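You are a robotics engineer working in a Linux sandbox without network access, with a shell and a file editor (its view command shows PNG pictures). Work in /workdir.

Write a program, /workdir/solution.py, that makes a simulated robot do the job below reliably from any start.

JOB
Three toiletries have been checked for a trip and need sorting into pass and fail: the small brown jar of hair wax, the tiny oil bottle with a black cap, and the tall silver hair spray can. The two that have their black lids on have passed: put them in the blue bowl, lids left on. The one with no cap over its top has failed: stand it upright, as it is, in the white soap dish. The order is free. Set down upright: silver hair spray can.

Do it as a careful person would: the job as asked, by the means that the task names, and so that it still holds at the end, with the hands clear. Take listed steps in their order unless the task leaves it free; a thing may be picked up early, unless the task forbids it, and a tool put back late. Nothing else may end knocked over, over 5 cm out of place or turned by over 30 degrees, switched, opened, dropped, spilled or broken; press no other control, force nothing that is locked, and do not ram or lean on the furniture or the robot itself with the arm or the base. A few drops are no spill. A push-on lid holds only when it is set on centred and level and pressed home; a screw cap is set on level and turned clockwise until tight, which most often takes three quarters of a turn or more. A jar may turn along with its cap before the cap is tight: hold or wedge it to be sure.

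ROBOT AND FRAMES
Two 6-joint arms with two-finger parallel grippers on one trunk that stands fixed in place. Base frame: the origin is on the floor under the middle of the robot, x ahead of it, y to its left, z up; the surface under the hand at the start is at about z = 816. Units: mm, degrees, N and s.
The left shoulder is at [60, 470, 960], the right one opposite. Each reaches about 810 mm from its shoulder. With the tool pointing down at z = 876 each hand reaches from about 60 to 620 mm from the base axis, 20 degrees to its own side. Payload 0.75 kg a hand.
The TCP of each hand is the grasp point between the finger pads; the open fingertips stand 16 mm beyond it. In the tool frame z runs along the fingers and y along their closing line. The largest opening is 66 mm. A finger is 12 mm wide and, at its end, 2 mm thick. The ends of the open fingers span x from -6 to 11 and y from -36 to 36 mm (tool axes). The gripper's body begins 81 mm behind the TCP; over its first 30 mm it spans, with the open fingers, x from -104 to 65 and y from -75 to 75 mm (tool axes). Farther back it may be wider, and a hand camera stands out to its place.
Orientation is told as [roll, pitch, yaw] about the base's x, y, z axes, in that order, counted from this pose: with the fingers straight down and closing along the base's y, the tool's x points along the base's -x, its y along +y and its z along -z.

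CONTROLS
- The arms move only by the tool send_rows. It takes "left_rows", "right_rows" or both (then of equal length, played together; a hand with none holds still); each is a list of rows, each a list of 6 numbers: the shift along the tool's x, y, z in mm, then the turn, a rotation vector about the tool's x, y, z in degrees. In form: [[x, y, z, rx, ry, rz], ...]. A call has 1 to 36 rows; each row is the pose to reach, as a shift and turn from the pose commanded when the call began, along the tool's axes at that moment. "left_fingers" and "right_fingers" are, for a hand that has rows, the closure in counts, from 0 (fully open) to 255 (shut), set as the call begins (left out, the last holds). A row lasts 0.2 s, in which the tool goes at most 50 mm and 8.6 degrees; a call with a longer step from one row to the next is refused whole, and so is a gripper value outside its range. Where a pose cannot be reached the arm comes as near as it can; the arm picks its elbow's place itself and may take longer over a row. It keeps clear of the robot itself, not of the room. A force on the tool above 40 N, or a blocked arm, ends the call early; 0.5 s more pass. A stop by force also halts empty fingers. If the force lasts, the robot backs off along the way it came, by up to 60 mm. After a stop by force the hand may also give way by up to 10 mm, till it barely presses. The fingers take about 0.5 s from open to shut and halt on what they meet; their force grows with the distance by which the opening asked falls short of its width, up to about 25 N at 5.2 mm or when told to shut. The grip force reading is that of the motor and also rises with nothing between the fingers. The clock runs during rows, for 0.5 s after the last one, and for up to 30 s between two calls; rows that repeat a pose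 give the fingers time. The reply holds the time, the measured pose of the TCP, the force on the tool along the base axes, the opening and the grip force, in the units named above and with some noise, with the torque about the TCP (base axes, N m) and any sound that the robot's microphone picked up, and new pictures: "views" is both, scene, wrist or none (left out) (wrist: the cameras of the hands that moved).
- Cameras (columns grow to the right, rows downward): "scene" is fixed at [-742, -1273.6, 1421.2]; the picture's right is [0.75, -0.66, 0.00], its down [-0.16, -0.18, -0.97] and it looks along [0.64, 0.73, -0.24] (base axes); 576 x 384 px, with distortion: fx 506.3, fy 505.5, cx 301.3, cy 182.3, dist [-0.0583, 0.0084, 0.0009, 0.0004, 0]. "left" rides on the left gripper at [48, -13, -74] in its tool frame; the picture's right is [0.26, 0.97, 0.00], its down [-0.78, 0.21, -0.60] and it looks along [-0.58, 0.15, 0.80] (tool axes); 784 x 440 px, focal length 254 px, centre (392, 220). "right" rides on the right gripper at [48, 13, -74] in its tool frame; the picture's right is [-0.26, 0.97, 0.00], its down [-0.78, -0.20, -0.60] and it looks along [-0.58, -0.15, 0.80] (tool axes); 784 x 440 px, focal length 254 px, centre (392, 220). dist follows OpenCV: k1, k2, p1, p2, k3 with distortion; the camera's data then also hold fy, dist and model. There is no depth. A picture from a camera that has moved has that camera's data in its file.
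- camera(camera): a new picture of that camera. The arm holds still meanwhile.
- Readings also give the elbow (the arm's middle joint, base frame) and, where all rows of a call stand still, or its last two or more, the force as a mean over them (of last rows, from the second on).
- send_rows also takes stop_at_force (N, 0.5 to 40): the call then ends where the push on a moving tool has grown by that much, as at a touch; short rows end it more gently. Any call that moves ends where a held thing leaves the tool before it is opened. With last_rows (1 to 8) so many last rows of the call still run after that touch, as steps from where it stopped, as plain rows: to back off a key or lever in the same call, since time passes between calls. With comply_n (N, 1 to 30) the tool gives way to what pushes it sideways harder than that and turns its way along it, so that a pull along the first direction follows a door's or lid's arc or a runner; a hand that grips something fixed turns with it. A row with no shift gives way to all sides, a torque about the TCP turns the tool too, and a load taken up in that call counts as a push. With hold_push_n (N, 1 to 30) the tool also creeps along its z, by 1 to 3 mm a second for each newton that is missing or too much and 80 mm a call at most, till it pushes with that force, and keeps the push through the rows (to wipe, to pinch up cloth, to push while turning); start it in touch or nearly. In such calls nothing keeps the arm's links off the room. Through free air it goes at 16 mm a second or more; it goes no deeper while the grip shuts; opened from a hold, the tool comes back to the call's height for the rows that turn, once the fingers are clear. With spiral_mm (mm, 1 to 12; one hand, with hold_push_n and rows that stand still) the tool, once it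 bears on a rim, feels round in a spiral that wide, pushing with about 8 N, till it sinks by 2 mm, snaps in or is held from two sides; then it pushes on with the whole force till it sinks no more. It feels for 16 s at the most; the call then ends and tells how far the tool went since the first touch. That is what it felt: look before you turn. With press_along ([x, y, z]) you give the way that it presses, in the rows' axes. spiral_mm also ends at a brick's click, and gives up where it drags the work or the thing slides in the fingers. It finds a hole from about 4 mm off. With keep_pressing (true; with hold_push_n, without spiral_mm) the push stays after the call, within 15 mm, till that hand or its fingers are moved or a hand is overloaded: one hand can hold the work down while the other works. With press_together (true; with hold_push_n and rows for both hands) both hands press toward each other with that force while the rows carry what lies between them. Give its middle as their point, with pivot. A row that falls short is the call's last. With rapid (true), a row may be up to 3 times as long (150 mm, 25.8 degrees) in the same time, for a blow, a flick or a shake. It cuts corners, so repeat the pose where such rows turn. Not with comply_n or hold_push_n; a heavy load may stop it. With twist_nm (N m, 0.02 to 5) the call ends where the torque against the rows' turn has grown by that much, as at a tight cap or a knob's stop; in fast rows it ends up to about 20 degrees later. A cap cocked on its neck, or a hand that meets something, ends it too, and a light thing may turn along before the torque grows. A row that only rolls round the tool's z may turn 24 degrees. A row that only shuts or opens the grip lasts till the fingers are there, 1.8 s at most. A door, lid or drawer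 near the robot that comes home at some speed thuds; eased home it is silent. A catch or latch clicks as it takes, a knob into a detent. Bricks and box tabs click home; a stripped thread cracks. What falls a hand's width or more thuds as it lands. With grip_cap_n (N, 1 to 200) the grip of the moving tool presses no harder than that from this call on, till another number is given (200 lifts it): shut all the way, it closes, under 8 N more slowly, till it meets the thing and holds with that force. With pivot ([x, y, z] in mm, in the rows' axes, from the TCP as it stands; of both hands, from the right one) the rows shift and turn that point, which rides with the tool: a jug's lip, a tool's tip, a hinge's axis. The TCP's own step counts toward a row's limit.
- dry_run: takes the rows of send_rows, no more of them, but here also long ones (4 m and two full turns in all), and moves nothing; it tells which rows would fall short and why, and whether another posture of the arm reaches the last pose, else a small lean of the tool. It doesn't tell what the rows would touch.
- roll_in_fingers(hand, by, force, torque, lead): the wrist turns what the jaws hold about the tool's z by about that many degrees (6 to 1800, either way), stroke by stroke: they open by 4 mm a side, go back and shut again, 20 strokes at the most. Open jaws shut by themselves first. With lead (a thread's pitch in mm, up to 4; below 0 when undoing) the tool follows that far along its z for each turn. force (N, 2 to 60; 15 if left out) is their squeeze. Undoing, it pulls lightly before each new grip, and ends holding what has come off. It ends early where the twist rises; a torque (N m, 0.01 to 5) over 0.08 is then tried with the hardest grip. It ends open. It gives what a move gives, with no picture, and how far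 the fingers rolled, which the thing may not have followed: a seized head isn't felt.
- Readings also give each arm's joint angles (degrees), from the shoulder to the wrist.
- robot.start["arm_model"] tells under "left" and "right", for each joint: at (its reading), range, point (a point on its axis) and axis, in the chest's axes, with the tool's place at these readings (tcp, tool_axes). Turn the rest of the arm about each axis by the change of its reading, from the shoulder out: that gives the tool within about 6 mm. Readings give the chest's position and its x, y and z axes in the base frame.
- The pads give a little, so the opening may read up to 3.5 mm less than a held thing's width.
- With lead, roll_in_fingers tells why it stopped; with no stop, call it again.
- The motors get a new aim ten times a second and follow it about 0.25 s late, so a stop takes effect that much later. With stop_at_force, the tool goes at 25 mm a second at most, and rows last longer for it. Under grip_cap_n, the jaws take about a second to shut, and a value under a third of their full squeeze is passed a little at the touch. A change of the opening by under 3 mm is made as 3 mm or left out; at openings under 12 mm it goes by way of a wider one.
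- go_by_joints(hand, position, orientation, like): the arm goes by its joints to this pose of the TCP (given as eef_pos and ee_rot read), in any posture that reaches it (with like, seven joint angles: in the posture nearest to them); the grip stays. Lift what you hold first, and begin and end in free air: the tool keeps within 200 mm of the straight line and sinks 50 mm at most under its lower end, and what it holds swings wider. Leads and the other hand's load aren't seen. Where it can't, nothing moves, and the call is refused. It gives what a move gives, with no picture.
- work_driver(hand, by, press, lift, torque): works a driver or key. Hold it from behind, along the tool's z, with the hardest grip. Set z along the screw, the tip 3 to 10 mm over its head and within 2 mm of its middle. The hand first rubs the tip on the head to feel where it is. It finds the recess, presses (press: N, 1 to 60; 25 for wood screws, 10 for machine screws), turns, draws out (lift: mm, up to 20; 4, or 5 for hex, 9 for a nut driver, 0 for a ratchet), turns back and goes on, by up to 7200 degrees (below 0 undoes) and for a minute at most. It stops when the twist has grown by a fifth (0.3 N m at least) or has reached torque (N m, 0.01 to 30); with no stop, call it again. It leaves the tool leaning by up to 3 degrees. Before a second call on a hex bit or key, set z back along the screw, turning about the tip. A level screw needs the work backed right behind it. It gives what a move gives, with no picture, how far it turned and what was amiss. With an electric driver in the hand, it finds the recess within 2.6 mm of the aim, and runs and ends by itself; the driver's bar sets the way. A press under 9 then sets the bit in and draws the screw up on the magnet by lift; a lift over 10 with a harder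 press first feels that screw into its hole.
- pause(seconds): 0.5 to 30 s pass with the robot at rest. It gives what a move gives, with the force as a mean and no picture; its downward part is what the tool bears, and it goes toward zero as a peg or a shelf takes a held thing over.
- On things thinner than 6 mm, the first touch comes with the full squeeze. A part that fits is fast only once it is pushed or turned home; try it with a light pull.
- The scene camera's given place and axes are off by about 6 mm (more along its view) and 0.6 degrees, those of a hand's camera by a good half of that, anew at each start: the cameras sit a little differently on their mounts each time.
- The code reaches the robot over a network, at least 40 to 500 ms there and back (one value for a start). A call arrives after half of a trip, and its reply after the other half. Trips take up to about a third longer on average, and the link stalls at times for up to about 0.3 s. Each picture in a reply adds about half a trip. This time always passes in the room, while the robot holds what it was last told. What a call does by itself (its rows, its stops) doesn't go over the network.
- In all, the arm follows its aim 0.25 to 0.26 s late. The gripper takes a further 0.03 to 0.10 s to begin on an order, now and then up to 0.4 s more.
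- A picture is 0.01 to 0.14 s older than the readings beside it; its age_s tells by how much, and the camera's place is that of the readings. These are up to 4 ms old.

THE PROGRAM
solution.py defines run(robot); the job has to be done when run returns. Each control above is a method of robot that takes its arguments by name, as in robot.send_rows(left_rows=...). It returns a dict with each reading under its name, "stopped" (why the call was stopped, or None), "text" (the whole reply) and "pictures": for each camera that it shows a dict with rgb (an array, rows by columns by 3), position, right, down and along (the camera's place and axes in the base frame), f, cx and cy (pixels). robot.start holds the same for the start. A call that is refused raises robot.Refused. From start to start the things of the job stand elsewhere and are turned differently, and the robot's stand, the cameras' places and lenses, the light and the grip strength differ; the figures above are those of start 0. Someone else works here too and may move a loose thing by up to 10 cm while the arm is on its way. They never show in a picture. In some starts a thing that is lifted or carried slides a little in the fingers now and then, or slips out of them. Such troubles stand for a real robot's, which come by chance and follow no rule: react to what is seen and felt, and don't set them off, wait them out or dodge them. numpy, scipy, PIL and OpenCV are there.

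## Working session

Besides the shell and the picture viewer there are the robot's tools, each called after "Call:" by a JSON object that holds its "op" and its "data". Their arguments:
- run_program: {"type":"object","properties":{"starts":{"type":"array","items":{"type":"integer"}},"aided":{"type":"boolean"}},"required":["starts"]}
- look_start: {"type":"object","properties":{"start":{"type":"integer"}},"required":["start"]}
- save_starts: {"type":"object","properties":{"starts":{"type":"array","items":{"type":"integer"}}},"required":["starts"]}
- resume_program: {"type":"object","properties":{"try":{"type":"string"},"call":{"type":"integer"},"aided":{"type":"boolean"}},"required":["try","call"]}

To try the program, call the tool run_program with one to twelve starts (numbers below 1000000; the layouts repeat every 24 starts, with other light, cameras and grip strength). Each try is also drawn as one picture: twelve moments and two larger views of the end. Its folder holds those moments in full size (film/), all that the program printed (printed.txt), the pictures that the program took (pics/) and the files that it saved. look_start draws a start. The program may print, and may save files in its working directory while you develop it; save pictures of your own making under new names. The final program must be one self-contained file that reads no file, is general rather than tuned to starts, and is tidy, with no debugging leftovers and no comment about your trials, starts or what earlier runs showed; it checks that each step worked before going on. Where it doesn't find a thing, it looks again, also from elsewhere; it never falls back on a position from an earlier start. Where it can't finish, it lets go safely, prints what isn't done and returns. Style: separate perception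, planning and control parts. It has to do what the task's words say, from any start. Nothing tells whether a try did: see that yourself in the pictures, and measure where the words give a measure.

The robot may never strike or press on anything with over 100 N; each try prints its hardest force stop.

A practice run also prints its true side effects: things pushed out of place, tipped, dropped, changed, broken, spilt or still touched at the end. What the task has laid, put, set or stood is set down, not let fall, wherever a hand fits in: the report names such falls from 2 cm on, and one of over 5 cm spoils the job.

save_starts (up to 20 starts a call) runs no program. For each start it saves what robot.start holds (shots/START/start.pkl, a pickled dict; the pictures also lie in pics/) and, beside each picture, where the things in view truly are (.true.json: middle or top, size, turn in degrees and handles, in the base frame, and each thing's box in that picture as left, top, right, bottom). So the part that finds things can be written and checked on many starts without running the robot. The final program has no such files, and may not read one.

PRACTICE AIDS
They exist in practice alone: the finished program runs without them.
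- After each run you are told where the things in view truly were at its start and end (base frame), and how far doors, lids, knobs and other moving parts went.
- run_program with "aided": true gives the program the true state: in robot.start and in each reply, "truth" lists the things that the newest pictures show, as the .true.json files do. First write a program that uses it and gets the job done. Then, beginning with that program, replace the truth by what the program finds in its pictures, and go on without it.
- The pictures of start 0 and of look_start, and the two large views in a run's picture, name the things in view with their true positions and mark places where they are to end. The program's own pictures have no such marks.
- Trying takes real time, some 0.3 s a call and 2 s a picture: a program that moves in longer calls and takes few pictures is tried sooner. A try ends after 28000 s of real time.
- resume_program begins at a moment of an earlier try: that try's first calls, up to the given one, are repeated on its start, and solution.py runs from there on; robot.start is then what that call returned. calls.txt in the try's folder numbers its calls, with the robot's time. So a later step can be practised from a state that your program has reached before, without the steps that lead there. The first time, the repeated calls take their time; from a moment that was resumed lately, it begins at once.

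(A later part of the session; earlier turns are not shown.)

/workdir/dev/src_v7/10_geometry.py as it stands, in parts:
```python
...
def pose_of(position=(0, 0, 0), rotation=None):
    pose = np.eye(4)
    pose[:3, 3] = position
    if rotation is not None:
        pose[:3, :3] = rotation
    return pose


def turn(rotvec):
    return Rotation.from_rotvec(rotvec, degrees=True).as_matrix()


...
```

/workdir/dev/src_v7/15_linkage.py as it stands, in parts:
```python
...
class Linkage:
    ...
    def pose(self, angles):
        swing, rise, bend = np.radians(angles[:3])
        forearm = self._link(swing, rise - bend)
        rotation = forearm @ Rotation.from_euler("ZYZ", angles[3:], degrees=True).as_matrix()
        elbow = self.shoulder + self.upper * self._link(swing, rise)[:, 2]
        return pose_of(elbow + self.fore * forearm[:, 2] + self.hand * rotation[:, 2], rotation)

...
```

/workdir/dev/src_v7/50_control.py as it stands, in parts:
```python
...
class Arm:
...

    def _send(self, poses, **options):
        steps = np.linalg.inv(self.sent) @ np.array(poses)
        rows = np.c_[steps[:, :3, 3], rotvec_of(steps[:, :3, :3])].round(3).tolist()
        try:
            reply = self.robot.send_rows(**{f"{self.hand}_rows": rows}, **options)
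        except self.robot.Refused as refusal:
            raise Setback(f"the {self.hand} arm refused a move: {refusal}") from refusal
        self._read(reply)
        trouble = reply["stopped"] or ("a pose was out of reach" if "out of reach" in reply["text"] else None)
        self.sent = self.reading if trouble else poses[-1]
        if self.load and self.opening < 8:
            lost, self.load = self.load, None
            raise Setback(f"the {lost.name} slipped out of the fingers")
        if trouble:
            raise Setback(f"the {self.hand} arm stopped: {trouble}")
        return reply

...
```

```bash
cd /workdir && python3 - <<'E'
p='src/50_control.py'; s=open(p).read()
old='''        trouble = reply["stopped"] or ("a pose was out of reach" if "out of reach" in reply["text"] else None)
        self.sent = self.reading if trouble else poses[-1]
'''
new='''        fell_short = "out of reach" in reply["text"]
        trouble = reply["stopped"] or ("a pose was out of reach" if fell_short and np.any(rows) else None)
        if trouble:
            self.sent = self.reading
        else:
            self.sent = pose_of(poses[-1][:3, 3], self.reading[:3, :3]) if fell_short else poses[-1]
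'''
assert s.count(old)==1
s=s.replace(old,new)
old='''    def _send(self, poses, **options):
'''
new='''    def _send(self, poses, **options):
        """Keeps track of the commanded pose. An arm that holds still and falls short keeps its place, not its turn."""
'''
s=s.replace(old,new)
open(p,'w').write(s)
E
cat src/10_geometry.py src/15_linkage.py src/20_shapes.py
```

```text
"""Sort three toiletries: the lidded two into the bowl, the open spray can upright into the soap dish.

The parts, in order: geometry, kinematics, shapes, perception, planning, control, and the job itself.
Lengths are in mm and angles in degrees; a pose is a 4 x 4 matrix in the base frame.
"""
import copy
import itertools
from dataclasses import dataclass

import cv2
import numpy as np
from scipy import ndimage, spatial
from scipy.spatial.transform import Rotation

COUNTER_Z = 816.0
HANDS = ("left", "right")
UP = np.array([0.0, 0.0, 1.0])


# ---------------------------------------------------------------- geometry

def pose_of(position=(0, 0, 0), rotation=None):
    pose = np.eye(4)
    pose[:3, 3] = position
    if rotation is not None:
        pose[:3, :3] = rotation
    return pose


def turn(rotvec):
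    return Rotation.from_rotvec(rotvec, degrees=True).as_matrix()


def rotvec_of(rotation):
    return Rotation.from_matrix(rotation).as_rotvec(degrees=True)


def turn_about(point, rotation):
    return pose_of(point - rotation @ point, rotation)


def shifted(pose, by):
    return pose_of(pose[:3, 3] + by, pose[:3, :3])


def backed(tool, by):
    """The tool's pose drawn back along its fingers."""
    return shifted(tool, -by * tool[:3, 2])


def carry(pose, points):
    return points @ pose[:3, :3].T + pose[:3, 3]


def unit(vectors):
    return vectors / np.maximum(np.linalg.norm(vectors, axis=-1, keepdims=True), 1e-9)


def level(heading):
    return np.array([np.cos(np.radians(heading)), np.sin(np.radians(heading)), 0.0])


def heading_of(vector):
    return np.degrees(np.arctan2(vector[1], vector[0]))


def tilt_of(pose):
    return np.degrees(np.arccos(np.clip(pose[2, 2], -1, 1)))


def righted(rotation):
    """The rotation, tipped the shortest way till its z is upright."""
    return turn(unit(np.cross(rotation[:, 2], UP)) * tilt_of(rotation)) @ rotation


def apart(a, b):
    """The distance between two poses as seen from above."""
    return np.linalg.norm(a[:2, 3] - b[:2, 3])


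def turned(a, b):
    """The angle between two poses."""
    return np.linalg.norm(rotvec_of(a[:3, :3].T @ b[:3, :3]))


def leans(pose):
    return tilt_of(pose) > 15


def lies(pose):
    return tilt_of(pose) > 45


def angle_between(a, b):
    return abs((a - b + 180) % 360 - 180)


def ramp(value, low, high):
    return np.clip((value - low) / (high - low), 0, 1)


FINGERS_DOWN = np.diag([-1.0, 1.0, -1.0])


def tool_rotation(heading, lean):
    """Fingers down and closing level, then leaning so that they point toward the heading."""
    return turn(heading * UP) @ turn([0, -lean, 0]) @ FINGERS_DOWN


# ---------------------------------------------------------------- kinematics

class Linkage:
    """An arm's geometry. Its angles: swing, upper arm's rise, elbow bend, forearm roll, wrist bend, tool roll."""

    def __init__(self, model, chest):
        points, readings, ranges = (np.array(model[key], float) for key in ("point", "at", "range"))
        shoulder, elbow, wrist = points[[1, 3, 5]]
        self.shoulder = carry(chest, shoulder)
        self.upper, self.fore, self.hand = (np.linalg.norm(b - a) for a, b in
                                            ((shoulder, elbow), (elbow, wrist), (wrist, np.array(model["tcp"]))))
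        rise = np.degrees(np.arcsin((elbow - shoulder)[2] / self.upper))
        bend = np.degrees(np.arccos(unit(elbow - shoulder) @ unit(wrist - elbow)))
        self.low = np.array([-110, rise + readings[1] - ranges[1, 1], 9, -100, 10, ranges[6, 0] + 15])
        self.high = np.array([110, 150, bend - readings[3] + ranges[3, 1], 100, ranges[5, 1], ranges[6, 1] - 15])

    def angles(self, pose):
        to_wrist = pose[:3, 3] - self.hand * pose[:3, 2] - self.shoulder
        swing = np.arctan2(to_wrist[1], to_wrist[0])
        stretch = (to_wrist @ to_wrist - self.upper ** 2 - self.fore ** 2) / (2 * self.upper * self.fore)
        bend = np.arccos(np.clip(stretch, -1, 1))
        rise = (np.arctan2(to_wrist[2], np.hypot(*to_wrist[:2]))
                + np.arctan2(self.fore * np.sin(bend), self.upper + self.fore * np.cos(bend)))
        own = self._link(swing, rise - bend).T @ pose[:3, :3]
        roll, wrist = np.arctan2(own[1, 2], own[0, 2]), np.arccos(np.clip(own[2, 2], -1, 1))
        return np.degrees([swing, rise, bend, roll, wrist, np.arctan2(own[2, 1], -own[2, 0])])

    def pose(self, angles):
        swing, rise, bend = np.radians(angles[:3])
        forearm = self._link(swing, rise - bend)
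        rotation = forearm @ Rotation.from_euler("ZYZ", angles[3:], degrees=True).as_matrix()
        elbow = self.shoulder + self.upper * self._link(swing, rise)[:, 2]
        return pose_of(elbow + self.fore * forearm[:, 2] + self.hand * rotation[:, 2], rotation)

    def axes(self, angles):
        """The turn of the tool for one degree at each joint, as columns."""
        rotation = self.pose(angles)[:3, :3]
        return np.array([rotvec_of(self.pose(angles + step)[:3, :3] @ rotation.T) for step in np.eye(6)]).T

    @staticmethod
    def _link(swing, rise):
        """Axes of a link: x below it, y to its left, z along it."""
        (c, s), (cr, sr) = (np.cos(swing), np.sin(swing)), (np.cos(rise), np.sin(rise))
        return np.array([[c * sr, -s, c * cr], [s * sr, c, s * cr], [-cr, 0, sr]])

    def leeway(self, angles):
        """Degrees left to the nearest limit of a joint.

        The elbow stays well bent, for a stretched arm reads its friction as force.
        """
        return min((angles - self.low).min(), (self.high - angles).min(), (angles[2] - 26) / 1.5)

    def within_limits(self, angles):
        """The nearest angles that the arm can take; an overstretched arm draws in toward the shoulder."""
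        short = max(0, self.low[2] + 1.5 - angles[2])
        return np.clip(angles + short * np.array([0, 0.5, 1, 0, -0.5, 0]), self.low + 1.5, self.high - 1.5)


# ---------------------------------------------------------------- shapes

class Shape:
    """A thing of the job. Its own frame has the origin in the middle of its foot, and z along its axis."""

    radius = height = 0.0
    surface = np.zeros((1, 3))

    def middle(self, pose):
        return pose[:3, 3] + self.height / 2 * pose[:3, 2]

    def solid(self, pose, grown=0.0):
        """Points of the thing's surface, moved out by so much."""
        points = carry(pose, self.surface)
        return points + grown * unit(points - self.middle(pose))

    def rested(self, pose, support=None, base=COUNTER_Z * UP):
        """The pose raised or lowered till the thing rests on the support that stands at base, or on the counter."""
        points = self.solid(pose) - base
        floor = support.floor_at(np.linalg.norm(points[:, :2], axis=1)) if support else 0.0
        return shifted(pose, (floor - points[:, 2]).max() * UP)

    def distance(self, points):
        """From these points (own frame) to the upright hull of the thing; below zero inside."""
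        beyond = np.c_[self.beside(points[:, :2]), np.abs(points[:, 2] - self.height / 2) - self.height / 2]
        return np.linalg.norm(beyond.clip(min=0), axis=1) + beyond.max(axis=1).clip(max=0)

    def beside(self, places):
        return np.linalg.norm(places, axis=1) - self.radius

    def wall_distance(self, points):
        """From these points (own frame) to what would stop a hand."""
        return self.distance(points)


class RoundShape(Shape):
    """A body of revolution, given by its (radius, height) corners from the foot up.

    colours: bands of its side as (name, from, to); the last one is also its top's.
    grip: the height at which to take it.
    """

    cue = "edge"
    yaws = (0,)

    def __init__(self, name, corners, colours, grip=None):
        self.name, self.colours, self.grip = name, colours, grip
        self.corners = np.array(corners, float)
        self.radius, self.height = self.corners.max(axis=0)
        heights = np.r_[self.corners[:, 1], np.arange(20, self.height, 20)]
        self.surface = np.array([self.radius_at(z) * level(heading) + z * UP
                                 for z in heights for heading in range(0, 360, 30)])
        self._samples = {}

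    @property
    def width(self):
        return 2 * self.radius_at(self.grip)

    def radius_at(self, z):
        return np.interp(z, self.corners[:, 1], self.corners[:, 0], left=-1, right=-1)

    def outline(self, eye, step):
        """Points on the outline as seen from the eye, with their outward normals (own frame).

        Long sides get fewer, so that the ends count as much as they.
        """
        far, azimuth = max(np.hypot(eye[0], eye[1]), 1e-3), np.arctan2(eye[1], eye[0])
        ring = np.vstack([[0, 0], self.corners, [0, self.height]])
        run = np.diff(ring, axis=0)
        out = unit(np.c_[run[:, 1], -run[:, 0]])
        lift = out[:, 1] * (eye[2] - ring[:-1, 1]) - out[:, 0] * ring[:-1, 0]
        rows = []
        for i in range(len(run)):
            if abs(lift[i]) < out[i, 0] * far:
                angle = np.arccos(-lift[i] / (out[i, 0] * far))
                a, b = (np.array([r * np.cos(angle) - far, r * np.sin(angle), z - eye[2]]) for r, z in ring[i:i + 2])
                count = round(min(np.linalg.norm(np.cross(unit(a + b), b - a)), 3 * self.radius) / step + 0.3)
                for part in (np.arange(count) + 0.5) / max(count, 1):
                    rows += [[*(ring[i] + part * run[i]), side * angle, *out[i]] for side in (-1, 1)]
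            if i and run[i - 1, 0] * run[i, 1] > run[i - 1, 1] * run[i, 0]:
                count = max(8, round(2 * np.pi * ring[i, 0] / step))
                for angle in (np.arange(count) + 0.5) * 2 * np.pi / count:
                    a, b = out[i - 1:i + 1, 0] * far * np.cos(angle) + lift[i - 1:i + 1]
                    if a * b < 0:
                        rows.append([*ring[i], angle, *(abs(b) * out[i - 1] + abs(a) * out[i])])
        r, z, angle, out_r, out_z = np.array(rows).reshape(-1, 5).T
        cos, sin = np.cos(angle + azimuth), np.sin(angle + azimuth)
        points, normals = np.c_[r * cos, r * sin, z], unit(np.c_[out_r * cos, out_r * sin, out_z])
        seen = ~self._hidden(points + 0.3 * normals, eye) & ~self._hidden(points + 0.3 * normals, eye, -1)
        return points[seen], normals[seen]

    def _hidden(self, points, eye, way=1):
        sight = points[:, None] + way * np.arange(1, 120, 1.5)[:, None] * unit(eye - points)[:, None]
        return (np.hypot(sight[..., 0], sight[..., 1]) < self.radius_at(sight[..., 2])).any(axis=1)

    def patches(self, eye):
        """Points of known colour on the side that faces the eye, and the names of these colours."""
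        azimuth = np.arctan2(eye[1], eye[0])
        points, names = [], []
        for name, low, high in self.colours if np.hypot(eye[0], eye[1]) > self.radius + 0.2 * abs(eye[2]) else []:
            for z in np.linspace(low, high, 3):
                for angle in azimuth + np.radians([-45, 0, 45]):
                    r = self.radius_at(z) + 0.3
                    points.append([r * np.cos(angle), r * np.sin(angle), z])
                    names.append(name)
        name = self.colours[-1][0]
        for angle in np.radians([0, 90, 180, 270]):
            r = 0.6 * self.corners[-1, 0]
            points.append([r * np.cos(angle), r * np.sin(angle), self.height + 0.3])
            names.append(name)
        points = np.array(points)
        seen = ~self._hidden(points, eye)
        return points[seen], [name for name, keep in zip(names, seen) if keep]

    def groups(self, eyes):
        """Sorts many viewpoints into like ones: yields their indices, one eye for all, and their azimuths."""
        offset = eyes - [0, 0, self.height / 2]
        reach = np.linalg.norm(offset, axis=1)
        slope = np.round(np.degrees(np.arccos(offset[:, 2] / reach)) / 4).astype(int)
        size = np.round(np.log(reach) / 0.25).astype(int)
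        keys = 100 * slope + size
        for key in np.unique(keys):
            index = np.flatnonzero(keys == key)
            polar, distance = np.radians(4 * (key // 100)), np.exp(0.25 * (key % 100))
            if key not in self._samples:
                eye = np.array([distance * np.sin(polar), 0, distance * np.cos(polar) + self.height / 2])
                self._samples[key] = (*self.outline(eye, self.radius / 5), *self.patches(eye))
            yield index, self._samples[key], np.arctan2(eyes[index, 1], eyes[index, 0])


class BowlShape(RoundShape):
    """A round shape that is open at the top."""

    inside = np.array([(0, 7), (41, 7), (56, 18), (71, 42), (82, 70.5)])

    def floor_at(self, radius):
        return np.interp(radius, *self.inside.T)

    def wall_distance(self, points):
        radii = np.arange(0, self.inside[-1, 0] + 0.1, 2.0)
        outward, upward = np.hypot(points[:, :1], points[:, 1:2]) - radii, points[:, 2:] - self.floor_at(radii)
        return np.hypot(outward, upward).min(axis=1) - 2

    def holds(self, pose, shape, thing):
        place = carry(np.linalg.inv(pose), shape.middle(thing))
        return np.hypot(*place[:2]) < self.radius - 18 and place[2] < self.height + 15


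class DishShape(Shape):
    """A shallow oblong dish, known by the thin bright lines of its rim and ribs."""

    name = "soap dish"
    cue = "ridge"
    yaws = range(0, 180, 9)
    half, corner = np.array([60.7, 43.1]), 24.0
    radius, height, floor = 68.0, 24.0, 10.0
    ribs, rib_half = (-30.9, -10.3, 10.3, 30.9), 21.0

    def __init__(self):
        rim = self.outline(200 * UP, 15.0)[0]
        self.surface = np.vstack([rim, rim * [1, 1, 0]])

    def beside(self, places):
        return np.linalg.norm((np.abs(places) - self.half + self.corner).clip(min=0), axis=1) - self.corner - 2

    def floor_at(self, radius):
        return np.full_like(radius, self.floor)

    def holds(self, pose, shape, thing):
        foot = carry(np.linalg.inv(pose), thing[:3, 3])
        return tilt_of(thing) < 6 and np.all(np.abs(foot[:2]) < self.half - shape.radius - 10)

    def outline(self, eye, step):
        angle = np.radians(np.arange(0.5, 360, 1.0))
        circle = np.c_[np.cos(angle), np.sin(angle)]
        rim = np.sign(circle) * (self.half - self.corner) + self.corner * circle
        rim = np.vstack([rim, rim[:1]])
        way = np.r_[0, np.cumsum(np.linalg.norm(np.diff(rim, axis=0), axis=1))]
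        stops = np.arange(0, way[-1] - 1, step)
        here, ahead = (np.column_stack([np.interp(stops + on, way, axis) for axis in rim.T]) for on in (0, 0.5))
        points = [[*point, self.height] for point in here]
        tangents = [[*tangent, 0] for tangent in ahead - here]
        for x in self.ribs:
            for y in np.arange(-self.rib_half + step / 2, self.rib_half, step):
                points.append([x, y, self.floor])
                tangents.append([0, 1, 0])
        points = np.array(points)
        return points, unit(np.cross(tangents, eye - points))

    def patches(self, eye):
        points = np.array([[x, y, self.floor] for x in (-40, -20, 0, 20, 40) for y in (-15, 15)], float)
        return points, ["pale"] * len(points)

    def groups(self, eyes):
        eye = eyes.mean(axis=0)
        yield np.arange(len(eyes)), (*self.outline(eye, 10.0), *self.patches(eye)), np.zeros(len(eyes))


JAR = RoundShape("hair wax jar", [(24, 0), (25.7, 2), (25.7, 56), (27.7, 56.1), (27.7, 70), (26.3, 71.6)],
                 [("warm", 15, 45), ("black", 60, 69)], grip=38)
BOTTLE = RoundShape("oil bottle", [(14, 0), (15.6, 2), (15.6, 45), (13.8, 50), (10.8, 54.5), (8.5, 57), (8.5, 64),
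                                   (11.6, 64.1), (11.6, 80), (10.2, 81.6)],
                    [("warm", 10, 50), ("black", 68, 79)], grip=37)
CAN = RoundShape("hair spray can", [(22, 0), (23, 1.5), (23, 163), (21.8, 169), (17.9, 177.5), (13, 183),
                                    (13, 188), (1.7, 188.1), (1.7, 191), (7.5, 191.1), (7.5, 201), (6.3, 202.7)],
                 [("grey", 15, 75), ("grey", 100, 160), ("pale", 192, 199)], grip=132)
BOWL = BowlShape("blue bowl", [(35, 0), (58, 15), (74, 40), (84, 70.5)], [("blue", 30, 66)])
DISH = DishShape()

GOALS = {JAR: BOWL, BOTTLE: BOWL, CAN: DISH}
SHAPES = (JAR, CAN, BOTTLE, BOWL, DISH)
```

```bash
cd /workdir && cat src/30_perception.py
```

```text
# ---------------------------------------------------------------- perception

DIRECTIONS = 16
FINGER_EDGE = np.array([[14.4, 44.5, -10.0], [8.6, 33.3, 17.3], [-1.4, 33.0, 16.6], [-10.5, 35.4, -10.0]])
FINGER_BACK = np.array([[-27.0, 39.8, -60.0], [-22.0, 38.0, -85.0], [5.0, 85.0, -85.0], [16.0, 86.0, -52.0],
                        [15.0, 72.0, -33.0], [17.5, 51.0, -24.0]])
PAD_MIDDLE = np.array([2.5, 0.0, 0.0])
FULL_OPENING = 66.0


def sample(image, pixels):
    """The image's values at these (column, row) places, interpolated."""
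    flat = pixels.reshape(-1, pixels.shape[-2], 2).astype(np.float32)
    values = cv2.remap(image, flat, None, cv2.INTER_LINEAR, borderMode=cv2.BORDER_REPLICATE)
    return values.reshape(pixels.shape[:-1] + image.shape[2:])


def blurred(image, sigma):
    return cv2.GaussianBlur(image, (0, 0), sigma)


class View:
    """A hand camera's picture with the camera's pose, and the cues that are drawn from it.

    tint: the camera's colour cast; if not given, it is taken from the picture's bright half.
    """

    def __init__(self, picture, pose, mount, opening, tint=None):
        self.rgb = np.ascontiguousarray(picture["rgb"], np.uint8)
        self.focal = picture["f"]
        self.centre = np.array([picture["cx"], picture["cy"]]) - 0.5
        self.pose = pose
        self.free = self._fingerless = self._free_of_fingers(mount, opening)
        smooth = blurred(self.rgb.astype(np.float32), 1.0)
        grey = smooth.mean(axis=2)
        bright = self.free & (grey >= np.median(grey[self.free]))
        white = np.median(smooth[bright], axis=0)
        self.tint = white / white.mean() if tint is None else tint
        self.tones = self._tones(self.rgb.astype(np.float32) / (white.mean() * self.tint))
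        self.colours = self._colours(blurred(self.tones, 1.3))
        self._cues = {}

    @property
    def eye(self):
        return self.pose[:3, 3]

    def pixels(self, in_camera):
        return in_camera[..., :2] / np.maximum(in_camera[..., 2:], 5.0) * self.focal + self.centre

    def in_camera(self, points):
        return (points - self.eye) @ self.pose[:3, :3]

    def rays(self, pixels):
        return np.c_[(pixels - self.centre) / self.focal, np.ones(len(pixels))] @ self.pose[:3, :3].T

    def on_level(self, pixels, height):
        """Where the rays through these pixels meet a level plane; far away if they do not point down."""
        rays = self.rays(pixels)
        return self.eye + rays * ((height - self.eye[2]) / np.minimum(rays[:, 2:], -1e-3))

    def cells(self, in_camera):
        """The rows and columns of these points, and whether the picture shows these places."""
        pixels = self.pixels(in_camera)
        column = np.clip(pixels[..., 0] + 0.5, 0, self.free.shape[1] - 1).astype(np.intp)
        row = np.clip(pixels[..., 1] + 0.5, 0, self.free.shape[0] - 1).astype(np.intp)
        return row, column, self.free[row, column] & (in_camera[..., 2] > 20)

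    def shows(self, points):
        return self.cells(self.in_camera(points))[2]

    def seen_from(self, pose):
        """The same picture, as if the camera had this pose."""
        other = copy.copy(self)
        other.pose = pose
        return other

    def without(self, solids):
        """The same view, less what these solids cover; each is given by points of its surface."""
        covered = np.zeros(self.free.shape, np.uint8)
        for seen in map(self.in_camera, solids):
            corners = np.round(self.pixels(seen[seen[:, 2] > 8])).astype(np.int32)
            if len(corners) > 2:
                cv2.fillConvexPoly(covered, cv2.convexHull(corners), 1)
        part = copy.copy(self)
        part.free = self.free & (cv2.dilate(covered, np.ones((9, 9), np.uint8)) == 0)
        return part

    def _free_of_fingers(self, mount, opening):
        covered = np.zeros(self.rgb.shape[:2], np.uint8)
        for side in (-1, 1):
            corners = (np.vstack([FINGER_EDGE, FINGER_BACK]) + [0, (opening - FULL_OPENING) / 2, 0]) * [1, side, 1]
            outline = self.pixels(carry(np.linalg.inv(mount), corners))
            cv2.fillPoly(covered, [np.round(outline).astype(np.int32)], 1)
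        covered[[0, -1]] = covered[:, [0, -1]] = 1
        return cv2.dilate(covered, np.ones((7, 7), np.uint8)) == 0

    @staticmethod
    def _tones(balanced):
        """Lightness, redness and blueness on a log scale; all are zero on the white counter."""
        red, green, blue = np.moveaxis(np.log((balanced + 0.15) / 1.15), 2, 0)
        return np.dstack([(red + green + blue) / 3, red - green, blue - (red + green) / 2]).astype(np.float32)

    @staticmethod
    def _colours(tones):
        light, red, blue = np.moveaxis(tones, 2, 0)
        plain = ramp(np.hypot(red, blue), 0.11, 0.06)
        bluish = ramp(blue - red, 0.1, 0.2) * ramp(light, -0.9, -0.6)
        return {"black": ramp(light, -0.35, -0.6) * ramp(np.hypot(red, blue), 0.2, 0.12),
                "warm": ramp(red - blue, 0.04, 0.12) * ramp(light, 0.05, -0.05),
                "blue": bluish,
                "grey": plain * ramp(light, -0.95, -0.7) * ramp(light, 0.05, -0.1),
                "pale": plain * ramp(light, -0.6, -0.35),
                "ground": np.maximum(plain * ramp(light, -0.55, -0.35), bluish)}

    def cue(self, kind, slack):
        """For each direction, how surely a sharp edge (or bright ridge) lies within slack pixels."""
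        if (kind, 0) not in self._cues:
            strength, normal = self._edges() if kind == "edge" else self._ridges()
            strength = np.where(self._fingerless, 255 * strength ** 2 / (1 + strength ** 2), 0).astype(np.float32)
            agreements = (ramp(np.cos(2 * (normal - np.float32(np.pi * k / DIRECTIONS))), 0.72, 0.92)
                          for k in range(DIRECTIONS))
            self._cues[kind, 0] = [(strength * agreement).astype(np.uint8) for agreement in agreements]
        if (kind, slack) not in self._cues:
            window = cv2.getStructuringElement(cv2.MORPH_ELLIPSE, (2 * slack + 1, 2 * slack + 1))
            self._cues[kind, slack] = np.array([cv2.dilate(layer, window) for layer in self._cues[kind, 0]])
        return self._cues[kind, slack]

    def _edges(self):
        def slopes(sigma):
            smooth = blurred(self.tones, sigma)
            dx, dy = (cv2.Sobel(smooth, -1, a, 1 - a, scale=1 / 8) for a in (1, 0))
            xx, yy, xy = (dx * dx).sum(2), (dy * dy).sum(2), (dx * dy).sum(2)
            return np.sqrt(xx + yy), 0.5 * np.arctan2(2 * xy, xx - yy)
        (fine, normal), (broad, _) = slopes(1.1), slopes(3.0)
        return np.maximum(fine - broad, 0) / 0.011, normal

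    def _ridges(self):
        smooth = blurred(self.tones[..., 0], 1.7)
        xx, yy, xy = (-cv2.Sobel(smooth, -1, a, b) for a, b in ((2, 0), (0, 2), (1, 1)))
        normal = 0.5 * np.arctan2(2 * xy, xx - yy)
        pixels, across = np.indices(normal.shape)[::-1].transpose(1, 2, 0), np.dstack([np.cos(normal), np.sin(normal)])
        light = blurred(self.tones[..., 0], 1.0)
        beside = np.maximum(sample(light, pixels + 3.5 * across), sample(light, pixels - 3.5 * across))
        return np.maximum(light - beside, 0) / 0.018, normal

    def trace(self, kind, pixels, normals, reach):
        """From each pixel along its normal: the way to the likeliest edge or ridge, and its weight."""
        offsets = np.arange(-2 * reach - 5, 2 * reach + 5.01, 0.5)
        across = pixels[:, None] + offsets[:, None] * normals[:, None]
        along = normals[:, None, ::-1] * [1, -1]
        profile = np.mean([sample(self.tones, across + k * along) for k in (-2, -1, 0, 1, 2)], axis=0)
        if kind == "ridge":
            light = ndimage.gaussian_filter1d(profile[..., 0], 2.0, axis=1)
            crest = light - np.maximum(np.roll(light, 7, axis=1), np.roll(light, -7, axis=1))
            crest = ndimage.maximum_filter1d(crest, 3, axis=1)
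            strength = np.maximum(-ndimage.gaussian_filter1d(light, 2.0, axis=1, order=2), 0) * 4 / 0.006
            strength *= ramp(crest, 0.0, 0.015)
        elif kind == "blue":
            strength = np.maximum(ndimage.gaussian_filter1d(profile @ [0, 1, -1], 2.0, axis=1, order=1), 0) / 0.01
        else:
            slope = ndimage.gaussian_filter1d(np.exp(profile), 1.6, axis=1, order=1) * 2
            strength = np.maximum(slope[..., 0], 0) / 0.06 if kind == "dark" else np.linalg.norm(slope, axis=2) / 0.02
        left, middle, right = strength[:, :-2], strength[:, 1:-1], strength[:, 2:]
        peaks = np.where((middle >= left) & (middle > right), middle, 0)
        best = np.argmax(np.sqrt(peaks) * np.exp(-0.5 * (offsets[1:-1] / reach) ** 2), axis=1)[:, None]
        a, b, c, peak = (np.take_along_axis(v, best, 1)[:, 0] for v in (left, middle, right, peaks))
        way = offsets[1 + best[:, 0]] + np.clip(0.25 * (a - c) / np.minimum(a - 2 * b + c, -1e-6), -0.25, 0.25)
        return way, peak ** 2 / (1 + peak ** 2)


def fit_outline(view, outline, kind, pose, spread, pivot, reaches, start=None):
    """Moves a pose till its outline lies on the picture's edges; gives it with the share that does.

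    The share counts for less where it all lies on one side.
    spread: how far the given pose may be off, as three shifts and three turns about the pivot.
    """
    change, share = np.zeros(6), 0.0
    if start is not None:
        change[:3] = start[:3, 3] - pose[:3, 3]
    centre = carry(pose, pivot)

    def moved():
        return shifted(turn_about(centre, turn(change[3:])) @ pose, change[:3])

    for reach in reaches:
        now = moved()
        points, normals = outline(carry(np.linalg.inv(now), view.eye))
        points, normals = carry(now, points), normals @ now[:3, :3].T
        shown = view.shows(points) if kind != "dark" else np.ones(len(points), bool)
        if shown.sum() < 12:
            return now, 0.0
        points, normals = points[shown], normals[shown]
        seen, across = view.in_camera(points), normals @ view.pose[:3, :3]
        way, weight = view.trace(kind, view.pixels(seen), unit(across[:, :2]), reach)
        gain = normals * (view.focal / seen[:, 2] / np.linalg.norm(across[:, :2], axis=1))[:, None]
        slopes = np.c_[gain, np.radians(np.cross(points - centre - change[:3], gain))]
        step, prior = np.zeros(6), np.diag(1 / np.square(spread))
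        for _ in range(4):
            trust = weight / (1 + ((way - slopes @ step) / (0.5 * reach)) ** 2) ** 2 * min(1, 60 / len(way))
            step = np.linalg.solve((slopes.T * trust) @ slopes + prior, slopes.T @ (trust * way) - prior @ change)
        change += step
        hits = weight * (np.abs(way - slopes @ step) < 1.2)
        share = hits.mean() * ramp(np.linalg.norm(hits @ unit(across[:, :2])) / (hits.sum() + 1e-6), 1.0, 0.65)
    return moved(), share


def measure_mount(view, mount):
    """The camera's true pose in the tool frame, from the outline of the open fingertips; or None."""
    parts = np.linspace(0.1, 0.9, 12)[:, None]
    edges = [(*(FINGER_EDGE[i:i + 2] * [1, side, 1]), side) for side in (-1, 1) for i in range(3)]
    points = np.vstack([a + parts * (b - a) for a, b, _ in edges])
    tangents = np.repeat([side * (b - a) for a, b, side in edges], len(parts), axis=0)

    def outline(eye):
        return points, unit(np.cross(tangents, eye - points))

    tool = view.pose @ np.linalg.inv(mount)
    steps = np.arange(-12, 12.1, 1.0)
    shifts = np.stack(np.meshgrid(steps, steps, steps), -1).reshape(-1, 3)
    seen = view.in_camera(carry(tool, points)[::2] + shifts[:, None])
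    normals = unit((outline(mount[:3, 3])[1][::2] @ mount[:3, :3])[:, :2])
    outside, inside = (sample(view.tones[..., 0].copy(), view.pixels(seen) + k * normals) for k in (2.5, -2.5))
    start = shifted(tool, shifts[np.clip(outside - inside, -0.5, 0.5).sum(axis=1).argmax()])
    found, share = fit_outline(view, outline, "dark", tool, (4, 4, 4, 0.2, 0.2, 0.2),
                               mount[:3, 3], (3, 2, 1.5, 1), start)
    return np.linalg.inv(found) @ view.pose if share > 0.7 else None


def straight_lines(view):
    """The picture's straight lines, each as the normal of its plane through the eye, and their weights."""
    found = cv2.createLineSegmentDetector().detect(cv2.cvtColor(view.rgb, cv2.COLOR_RGB2GRAY))[0]
    ends = np.zeros((0, 2, 2)) if found is None else found.reshape(-1, 2, 2)
    length = np.linalg.norm(ends[:, 0] - ends[:, 1], axis=1)
    column, row = ends.mean(axis=1).astype(int).T
    keep = (length > 20) & view.free[row.clip(0, view.free.shape[0] - 1), column.clip(0, view.free.shape[1] - 1)]
    return unit(np.cross(view.rays(ends[keep, 0]), view.rays(ends[keep, 1]))), length[keep] / 40


def vote_attitude(planes, weights, covariance, span):
    """The turn, of up to span degrees about each axis, that brings most lines onto the room's axes."""
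    steps = np.linspace(-span, span, 2 * int(max(span / 0.8, 4)) + 1)
    turns = np.stack(np.meshgrid(steps, steps, steps), -1).reshape(-1, 3)
    misses = np.degrees(np.abs(turn(turns).astype(np.float32) @ planes.T.astype(np.float32)).min(axis=1))
    cost = 0.25 * ((turns @ np.linalg.inv(covariance)) * turns).sum(axis=1)
    return turns[np.argmax(np.exp(-0.5 * (misses / 0.7) ** 2) @ np.sqrt(weights) - cost)]


def measure_attitude(view, covariance):
    """The turn that the room's lines call for in the view's attitude, and the information behind it."""
    planes, weights = straight_lines(view)
    best, prior = vote_attitude(planes, weights, covariance, 2.5), np.linalg.inv(covariance)
    for tolerance in (0.8, 0.6, 0.5, 0.4, 0.4):
        normals = planes @ turn(best).T
        axis = np.abs(normals).argmin(axis=1)
        miss, slopes = np.degrees(normals[np.arange(len(axis)), axis]), np.cross(normals, np.eye(3)[axis])
        trust = np.exp(-0.5 * (miss / tolerance) ** 2) * weights / 0.6 ** 2
        information = (slopes.T * trust) @ slopes
        best = best - np.linalg.solve(information + prior, slopes.T @ (trust * miss) + prior @ best)
    return best, information


def match(view, shape, rotation, places, slack):
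    """For the shape at each of these places: how well edges and colours agree, and how much is in view."""
    edges, colour, in_view = np.zeros(len(places)), np.ones(len(places)), np.zeros(len(places))
    cue = view.cue(shape.cue, slack)
    origins = view.in_camera(places).astype(np.float32)
    axes = (rotation.T @ view.pose[:3, :3]).astype(np.float32)
    for index, (points, normals, patches, names), azimuth in shape.groups((view.eye - places) @ rotation):
        if not len(points) or not len(patches):
            continue
        cos, sin = (f(azimuth)[:, None].astype(np.float32) for f in (np.cos, np.sin))
        frames = np.stack([cos * axes[0] + sin * axes[1], cos * axes[1] - sin * axes[0],
                           np.ones_like(cos) * axes[2]], axis=1)
        row, column, shown = view.cells(points.astype(np.float32) @ frames + origins[index, None])
        across = normals.astype(np.float32) @ frames
        angle = np.arctan2(across[..., 1], across[..., 0])
        direction = np.rint(angle * (DIRECTIONS / np.pi)).astype(np.intp) % DIRECTIONS
        edges[index] = (cue[direction, row, column] * shown).sum(axis=1) / 255 / np.maximum(shown.sum(axis=1), 1)
        in_view[index] = shown.mean(axis=1)
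        row, column, shown = view.cells(patches.astype(np.float32) @ frames + origins[index, None])
        for name in set(names):
            own = np.array(names) == name
            votes = (view.colours[name][row[:, own], column[:, own]] * shown[:, own]).sum(axis=1)
            colour[index] *= ramp((votes + 0.3) / (shown[:, own].sum(axis=1) + 0.6), -0.2, 0.7)
    return edges, colour, in_view


@dataclass
class Sighting:
    """A fitted pose, how well its outline agrees, how much of it is in view, and what that is worth as proof."""
    pose: np.ndarray
    quality: float
    in_view: float
    worth: float


def slack_at(view, point, tolerance):
    return int(np.clip(round(tolerance * view.focal / np.linalg.norm(point - view.eye)), 1, 7))


def grounded(view, shape, middles, rotation):
    """For each place of the shape's middle, how surely the counter (or the bowl) shows around it.

    A lying can must have it on both flanks.
    """
    def bare(offsets):
        row, column, shown = view.cells(view.in_camera(middles[:, None] * [1, 1, 0] + [0, 0, COUNTER_Z] + offsets))
        votes = (view.colours["ground"][row, column] * shown).sum(axis=1)
        return ramp((votes + 0.5) / (shown.sum(axis=1) + 1), 0.0, 0.45)

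    if shape is CAN and lies(rotation):
        axis, flank = rotation[:, 2], np.cross(rotation[:, 2], UP)
        return np.min([bare([along * axis + side * out * flank for along in (-50, 0, 50) for out in (45, 65)])
                       for side in (-1, 1)], axis=0)
    return bare([(shape.radius + 14) * level(heading) for heading in range(0, 360, 45)])


def refine(view, shape, pose, spread):
    """Fits the shape to the picture from a near guess."""
    distance = np.linalg.norm(shape.middle(pose) - view.eye)
    step = max(2.0, distance / 130, shape.radius / 16)
    reach = float(np.clip(600 / distance, 2, 5))
    pose, share = fit_outline(view, lambda eye: shape.outline(eye, step), shape.cue, pose, spread,
                              shape.height / 2 * UP, (reach, 0.7 * reach, 1.5, 1.0))
    edges, colour, in_view = match(view, shape, pose[:3, :3], pose[None, :3, 3], slack_at(view, pose[:3, 3], 1.5))
    quality = np.sqrt(share * edges[0]) * colour[0]
    return Sighting(pose, quality, in_view[0], quality * ramp(in_view[0], 0.0, 0.7) ** 0.5)


def grid(centre, span, step):
    """Points this far apart within span (x, y, z) of the centre."""
    axes = [np.arange(-(reach // gap), reach // gap + 1) * gap for reach, gap in zip(span, step * np.array([1, 1, 2]))]
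    return centre + np.stack(np.meshgrid(*axes), -1).reshape(-1, 3)


def guesses(view, shape, centre, span, rotations, step, keep, spacing, expected=False):
    """The likeliest poses of the shape, at least spacing apart, with its middle within span (x, y, z) of the centre.

    Unless the thing is expected there, the counter has to show around it.
    """
    middles = grid(centre, span, step)
    middles = middles[np.any([view.shows(middles + part * shape.height * rotations[0][:, 2])
                              for part in (-0.5, 0, 0.5)] + [view.shows(middles + shape.radius * level(heading))
                                                             for heading in range(0, 360, 90)], axis=0)]
    if not len(middles):
        return []
    slack = slack_at(view, middles[np.linalg.norm(middles - centre, axis=1).argmin()], 0.65 * step)
    scores = []
    for rotation in rotations:
        edges, colour, in_view = match(view, shape, rotation, middles - shape.height / 2 * rotation[:, 2], slack)
        footing = 1.0 if expected else grounded(view, shape, middles, rotation)
        scores.append(edges * colour * ramp(in_view, 0.1, 0.7) ** 0.5 * footing)
    best, scores = np.argmax(scores, axis=0), np.max(scores, axis=0)
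    poses = []
    while len(poses) < keep and scores.max() > 0.2:
        middle, rotation = middles[scores.argmax()], rotations[best[scores.argmax()]]
        poses.append(pose_of(middle - shape.height / 2 * rotation[:, 2], rotation))
        scores[np.linalg.norm(middles - middle, axis=1) < spacing] = 0
    return poses


def search(view, shape, centre, span, rotations, step, keep, spread, expected=False):
    """Sightings fitted from the likeliest poses, the best first."""
    sightings = []
    for pose in guesses(view, shape, centre, span, rotations, step, keep, 3.5 * step, expected):
        sighting = refine(view, shape, pose, spread)
        if not expected:
            sighting.worth *= grounded(view, shape, shape.middle(sighting.pose)[None], sighting.pose[:3, :3])[0]
        sightings.append(sighting)
    return sorted(sightings, key=lambda sighting: -sighting.worth)
```

```bash
cd /workdir && cat src/35_scene.py
```

```text
@dataclass
class Shot:
    """A hand camera's picture, with the tool's pose as read and the fingers' opening."""
    picture: dict
    reading: np.ndarray
    opening: float


class Calibration:
    """How an arm's readings differ from the truth, as learnt from its pictures."""

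    PRIOR = np.diag(np.square([1.2, 1.0, 1.0, 3.0, 1.8, 2.2]))
    DRIFT = np.diag(np.square([0.05, 0.1, 0.1, 0.25, 0.25, 0.25]))

    def __init__(self, linkage, shot):
        self.linkage = linkage
        self.offsets, self.covariance, self.shift = np.zeros(6), self.PRIOR, np.zeros(3)
        axes = np.column_stack([shot.picture[axis] for axis in ("right", "down", "along")])
        self.mount = np.linalg.inv(shot.reading) @ pose_of(shot.picture["position"], axes)
        self.first_view = View(shot.picture, shot.reading @ self.mount, self.mount, shot.opening)

    def true(self, reading):
        return shifted(self.linkage.pose(self.linkage.angles(reading) + self.offsets), self.shift)

    def angles_for(self, tool):
        """The joint angles that are read when the tool truly has this pose."""
        return self.linkage.angles(shifted(tool, -self.shift)) - self.offsets

    def view(self, shot):
        return View(shot.picture, self.true(shot.reading) @ self.mount, self.mount, shot.opening, self.first_view.tint)

    def begin(self, shots):
        """Finds the camera's mount from the open fingers, and the joints' offsets from the room's lines."""
        mounts = [measure_mount(self.view(shot), self.mount) for shot in shots]
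        places = [mount[:3, 3] for mount in mounts if mount is not None]
        if places:
            self.mount = pose_of(np.median(places, axis=0), self.mount[:3, :3])
        planes, weights = map(np.concatenate, zip(*(straight_lines(self.view(shot)) for shot in shots)))
        axes = self.linkage.axes(self.linkage.angles(shots[-1].reading))
        spread = axes @ self.covariance @ axes.T
        self.offsets = self.covariance @ axes.T @ np.linalg.solve(spread, vote_attitude(planes, weights, spread, 12))
        for shot in shots:
            self.learn(shot, self.view(shot))

    def learn(self, shot, view):
        """A Kalman step on the joints' offsets. Gives the camera's pose after it."""
        covariance = self.covariance + self.DRIFT
        axes = self.linkage.axes(self.linkage.angles(shot.reading) + self.offsets)
        spread = axes @ covariance @ axes.T
        change, information = measure_attitude(view, spread)
        self.offsets = self.offsets + covariance @ axes.T @ np.linalg.solve(spread, change)
        gain = covariance @ axes.T @ information @ np.linalg.inv(np.eye(3) + spread @ information)
        self.covariance = covariance - gain @ axes @ covariance
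        return self.true(shot.reading) @ self.mount


WORK_MIDDLE, WORK_SPAN = np.array([390.0, 40.0, COUNTER_Z]), (230, 460, 0)
COUNTER_CELLS = grid(WORK_MIDDLE, (170, 460, 0), 10.0)
CLUTTER_HEIGHT = 35.0
FAINT, SURE = 0.33, 0.55


def tilted(tilts, step):
    return [turn(heading * UP) @ turn([0, tilt, 0]) for tilt in tilts for heading in range(0, 360, step)]


def find_bowl(view):
    """Each point on the border of the blue votes for the middle of a rim that passes through it."""
    slopes = np.dstack(np.gradient(blurred(view.colours["blue"], 2.5))[::-1])[::2, ::2]
    row, column = np.nonzero(view.free[::2, ::2] & (np.linalg.norm(slopes, axis=2) > 0.08))
    pixels, along = 2.0 * np.c_[column, row], unit(slopes[row, column])[:, ::-1] * [1, -1]
    a, b = (view.on_level(pixels + way * along, COUNTER_Z + BOWL.height) for way in (-1, 1))
    votes = (a + b) / 2 + BOWL.radius * np.cross(unit(b - a), UP) - BOWL.height * UP
    votes = votes[np.all(np.abs(votes - WORK_MIDDLE)[:, :2] < WORK_SPAN[:2], axis=1)]
    if len(votes) < 20:
        return []
    backers = max(spatial.KDTree(votes).query_ball_point(votes[::5], 10), key=len)
    pose, share = fit_outline(view, lambda eye: BOWL.outline(eye, 3.0), "blue", pose_of(votes[backers].mean(axis=0)),
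                              (20, 20, 5, 0.3, 0.3, 0.3), BOWL.height * UP, (12, 6, 3, 2, 1.5))
    in_view = view.shows(carry(pose, BOWL.outline(carry(np.linalg.inv(pose), view.eye), 3.0)[0])).mean()
    return [Sighting(pose, share, in_view, ramp(share, 0.0, 0.7))]


def find_standing(view, shape):
    if shape is BOWL:
        return find_bowl(view)
    return search(view, shape, WORK_MIDDLE + shape.height / 2 * UP, WORK_SPAN, [turn(yaw * UP) for yaw in shape.yaws],
                  step=4.0, keep=5, spread=(20, 20, 10, 0.3, 0.3, 5))


def find_lying(view, shape, pose, span, headings, expected=False):
    """A fine search around a lying pose. The can's sides fade into its shadow, so less is asked of its outline."""
    rotations = [turn((heading + yaw) * UP) @ pose[:3, :3] for heading in headings for yaw in range(-10, 11, 2)]
    sightings = search(view, shape, shape.middle(pose), (span, span, 6), rotations,
                       step=3.0, keep=3, spread=(6, 6, 4, 2, 2, 2), expected=expected)
    for sighting in sightings if shape is CAN else []:
        sighting.quality, sighting.worth = 1.15 * sighting.quality, 1.15 * sighting.worth
    return sightings


def find_fallen(view, shape):
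    """Only a near view of a whole thing proves which way round it lies."""
    places = guesses(view, shape, WORK_MIDDLE + shape.radius * UP, WORK_SPAN, tilted([90], 10),
                     step=6.0, keep=3, spacing=0.4 * shape.height)
    sightings = [sighting for pose in places
                 for sighting in find_lying(view, shape, pose, 0.3 * shape.height, (0, 180))]
    for sighting in sightings:
        if sighting.in_view < 0.85 or np.linalg.norm(shape.middle(sighting.pose) - view.eye) > 430:
            sighting.worth = min(0.8 * sighting.worth, SURE - 0.05)
    return sightings


def find_tumbled(view, shape, bowl):
    return search(view, shape, bowl[:3, 3] + 42 * UP, (56, 56, 16), tilted(range(20, 121, 20), 20),
                  step=4.0, keep=5, spread=(10, 10, 8, 10, 10, 10))


def find_near(view, shape, pose, askew):
    """Looks for the shape close to this pose; askew tells whether it may have tilted."""
    if shape is BOWL:
        return [sighting for sighting in find_bowl(view) if apart(sighting.pose, pose) < 30]
    if lies(pose) and not askew:
        sightings = find_lying(view, shape, pose, 24, (0,), expected=True)
        for sighting in sightings:
            if sighting.in_view < 0.85 and shape is CAN:
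                sighting.pose = shifted(sighting.pose, (pose - sighting.pose)[:3, 3] @ pose[:3, 2] * pose[:3, 2])
        return sightings
    yaws, tilt = (-6, 0, 6) if shape is DISH or lies(pose) else (0,), 6 if askew else 0.3
    return search(view, shape, shape.middle(pose), (24, 24, 6), [turn(yaw * UP) @ pose[:3, :3] for yaw in yaws],
                  step=3.0, keep=2, spread=(15, 15, 4, tilt, tilt, 5), expected=True)


def held_at(in_hand):
    """How far from a held thing's foot the pads are."""
    return carry(np.linalg.inv(in_hand), PAD_MIDDLE)[2]


def swing_of(in_hand):
    """How far a held thing's axis is turned from the fingers, about their closing line."""
    return np.degrees(np.arctan2(in_hand[0, 2], -in_hand[2, 2]))


def slid_poses(view, shape, in_hand):
    """The likeliest poses, unlike each other, after a slide between the pads or a swing about their closing line."""
    slides = np.array([[across, 0, along] for across in range(-8, 9, 2)
                       for along in np.arange(held_at(in_hand) - shape.height - 8, 20, 2)])
    rated, poses = [], []
    for swing in range(-24, 25, 3):
        pose = turn_about(PAD_MIDDLE, turn([0, swing, 0])) @ in_hand
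        moves = slides @ np.c_[np.cross([0, 1, 0], pose[:3, 2]), [0, 1, 0], pose[:3, 2]].T
        edges, _, in_view = match(view, shape, pose[:3, :3], pose[:3, 3] + moves, 4)
        scores = edges * np.sqrt(in_view)
        rated += [(scores[index], shifted(pose, moves[index])) for index in np.argsort(-scores)[:8]]
    for _, pose in sorted(rated, key=lambda pair: -pair[0]):
        if len(poses) < 6 and all(abs(held_at(pose) - held_at(other)) > 3
                                  or angle_between(swing_of(pose), swing_of(other)) > 7 for other in poses):
            poses.append(pose)
    return poses


def find_held(view, shape, in_hand, mount):
    """A held thing's pose in the tool frame. It is taken to have moved only where that fits clearly better."""
    view = view.seen_from(mount)

    def fitted(pose):
        pose, share = fit_outline(view, lambda eye: shape.outline(eye, 2.0), "edge", pose, (2, 0.5, 2, 0.5, 2, 0.1),
                                  carry(np.linalg.inv(pose), PAD_MIDDLE), (5, 3.5, 2, 1.5))
        edges, _, in_view = match(view, shape, pose[:3, :3], pose[None, :3, 3], 2)
        return Sighting(pose, share, in_view[0], np.sqrt(share * edges[0]))

    stayed = fitted(in_hand)
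    moved = max(map(fitted, slid_poses(view, shape, in_hand)), key=lambda sighting: sighting.worth)
    if moved.worth > max(1.15 * stayed.worth, 0.45) and moved.quality > stayed.quality:
        return moved.pose
    return stayed.pose if stayed.quality > 0.4 else in_hand


class Scene:
    """Where the things were last, how far that is trusted, where else they may be, and what else is on the counter."""

    def __init__(self):
        self.poses, self.hints = {}, {shape: [] for shape in SHAPES}
        self.trust = dict.fromkeys(SHAPES, 0.0)
        self._rough = np.full(len(COUNTER_CELLS), 0.5)
        self._clutter = spatial.KDTree(np.zeros((0, 2)))

    def note(self, shape, pose, trust):
        self.poses[shape], self.trust[shape], self.hints[shape] = pose, trust, []

    def doubt(self, shape):
        self.trust[shape] *= 0.5

    def sure(self, shape):
        return self.trust[shape] >= SURE

    def in_goal(self, shape):
        goal = GOALS.get(shape)
        return goal in self.poses and self.sure(shape) and goal.holds(self.poses[goal], shape, self.poses[shape])

    def contents(self, support):
        return [shape for shape, goal in GOALS.items() if goal is support and self.in_goal(shape)]

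    def solid(self, shape, grown=0.0):
        return shape.solid(self.poses[shape], grown)

    def gaps(self, points, but):
        """For each thing but these, its least distance from the points."""
        return {shape: shape.wall_distance(carry(np.linalg.inv(pose), points)).min()
                for shape, pose in self.poses.items() if shape not in but and self.trust[shape] > FAINT / 2}

    def room(self, points, but):
        return min(self.gaps(points, but).values(), default=np.inf)

    def clutter_gaps(self, points):
        """From each point to the nearest unknown thing on the counter, as seen from above."""
        return self._clutter.query(points[:, :2], distance_upper_bound=120)[0]

    def heights(self, points):
        """Of each point above the counter, or above an unknown thing that may lie there."""
        return points[:, 2] - COUNTER_Z - CLUTTER_HEIGHT * (self.clutter_gaps(points) < 18)

    def offset_of(self, views):
        """The shift that brings what an arm's views show onto the counter, and onto what is known already."""
        heights, misses = [], []
        for view in views:
            for shape in SHAPES:
                for sighting in find_standing(view, shape)[:1]:
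                    if sighting.worth >= SURE and sighting.in_view > 0.6:
                        heights.append(COUNTER_Z - sighting.pose[2, 3])
                        if self.sure(shape) and apart(self.poses[shape], sighting.pose) < 70:
                            misses.append((self.poses[shape] - sighting.pose)[:2, 3])
        return np.r_[np.median(misses or [[0, 0]], axis=0), np.median(heights or [0])]

    def update(self, view, shapes, wanted=(), fallen=False):
        """Takes in a view; gives those of the shapes that it shows. What is in its goal and not seen goes with that."""
        before, placed = dict(self.poses), [shape for shape in GOALS if self.in_goal(shape)]
        seen = [shape for shape in shapes if self._follow(self._unhidden(view, shape), shape, shape in wanted, fallen)]
        for shape in placed:
            if self.poses[shape] is before[shape]:
                self.poses[shape] = shifted(before[shape], (self.poses[GOALS[shape]] - before[GOALS[shape]])[:3, 3])
        self._map_counter(view)
        return seen

    def _map_counter(self, view):
        known = [shape for shape in self.poses if self.sure(shape)]
        view = view.without([self.solid(shape, 14) for shape in known])
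        row, column, shown = view.cells(view.in_camera(COUNTER_CELLS[:, None] + grid(np.zeros(3), (4, 4, 0), 2.0)))
        slope = np.hypot(*np.gradient(blurred(view.tones[..., 0], 2.0)))[row, column]
        judged = shown.all(axis=1) & (np.linalg.norm(COUNTER_CELLS - view.eye, axis=1) < 520)
        self._rough[judged] = (self._rough + ((slope > 0.016).mean(axis=1) > 0.2))[judged] / 2
        for shape in known:
            self._rough[shape.distance(carry(np.linalg.inv(self.poses[shape]), COUNTER_CELLS + 10 * UP)) < 14] = 0
        self._clutter = spatial.KDTree(COUNTER_CELLS[self._rough > 0.65, :2])

    def _unhidden(self, view, shape):
        def far(other):
            return np.linalg.norm(other.middle(self.poses[other]) - view.eye)

        limit = far(shape) if shape in GOALS and shape in self.poses else np.inf
        return view.without([self.solid(other) for other in GOALS
                             if other is not shape and self.sure(other) and far(other) < limit])

    def _follow(self, view, shape, wanted, fallen):
        """Looks for the shape where it was last and, if it is missed there, all over the view."""
        if shape in self.poses and self._confirm(view, shape, wanted):
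            return True
        if self.sure(shape) and not wanted and shape not in (CAN, BOWL):
            return False
        found = find_standing(view, shape)
        if fallen and wanted and shape in GOALS and not any(sighting.worth > 0.75 for sighting in found):
            found += find_fallen(view, shape)
            if GOALS[shape] is BOWL and self.sure(BOWL):
                found += find_tumbled(view, shape, self.poses[BOWL])
        found = [sighting for sighting in found if sighting.worth > FAINT and not self._taken(shape, sighting.pose)]
        found.sort(key=lambda sighting: -sighting.worth)
        if found and found[0].worth >= SURE + 0.05 * self.sure(shape):
            self.note(shape, found[0].pose, found[0].worth)
            return True
        self.hints[shape] += found[:2]
        return False

    def _confirm(self, view, shape, wanted):
        """Whether the thing is where it was last. Only a good view of it corrects its pose."""
        pose, placed = self.poses[shape], self.in_goal(shape)
        if not lies(pose):
            pose = shape.rested(pose, *((GOALS[shape], self.poses[GOALS[shape]][:3, 3]) if placed else ()))
        in_view = match(view, shape, pose[:3, :3], pose[None, :3, 3], 1)[2][0]
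        sight = view.eye - shape.middle(pose)
        clarity = ramp(in_view, 0.4, 0.9) * ramp(np.linalg.norm(sight), 520, 380)
        if not wanted and clarity == 0 or lies(pose) and not self.sure(shape):
            return False
        for sighting in find_near(view, shape, pose, askew=wanted and placed)[:1]:
            if sighting.quality > (0.4 if self.sure(shape) else SURE) and sighting.worth > 0.25:
                good = wanted or not self.sure(shape) or (unit(sight)[2] > 0.7 and in_view > 0.7)
                self.note(shape, sighting.pose if good else self.poses[shape], max(sighting.worth, self.trust[shape]))
                return True
        if wanted or not (placed and GOALS[shape] is BOWL):
            self.trust[shape] *= 1 - 0.5 * clarity
        return False

    def _taken(self, shape, pose):
        """Whether another thing surely is where the shape would be."""
        middle, least = shape.middle(pose)[None], min(shape.radius, 25) - 8
        return any(other.distance(carry(np.linalg.inv(self.poses[other]), middle))[0] < least
                   for other in GOALS if other is not shape and GOALS[other] is not shape and self.sure(other))
```

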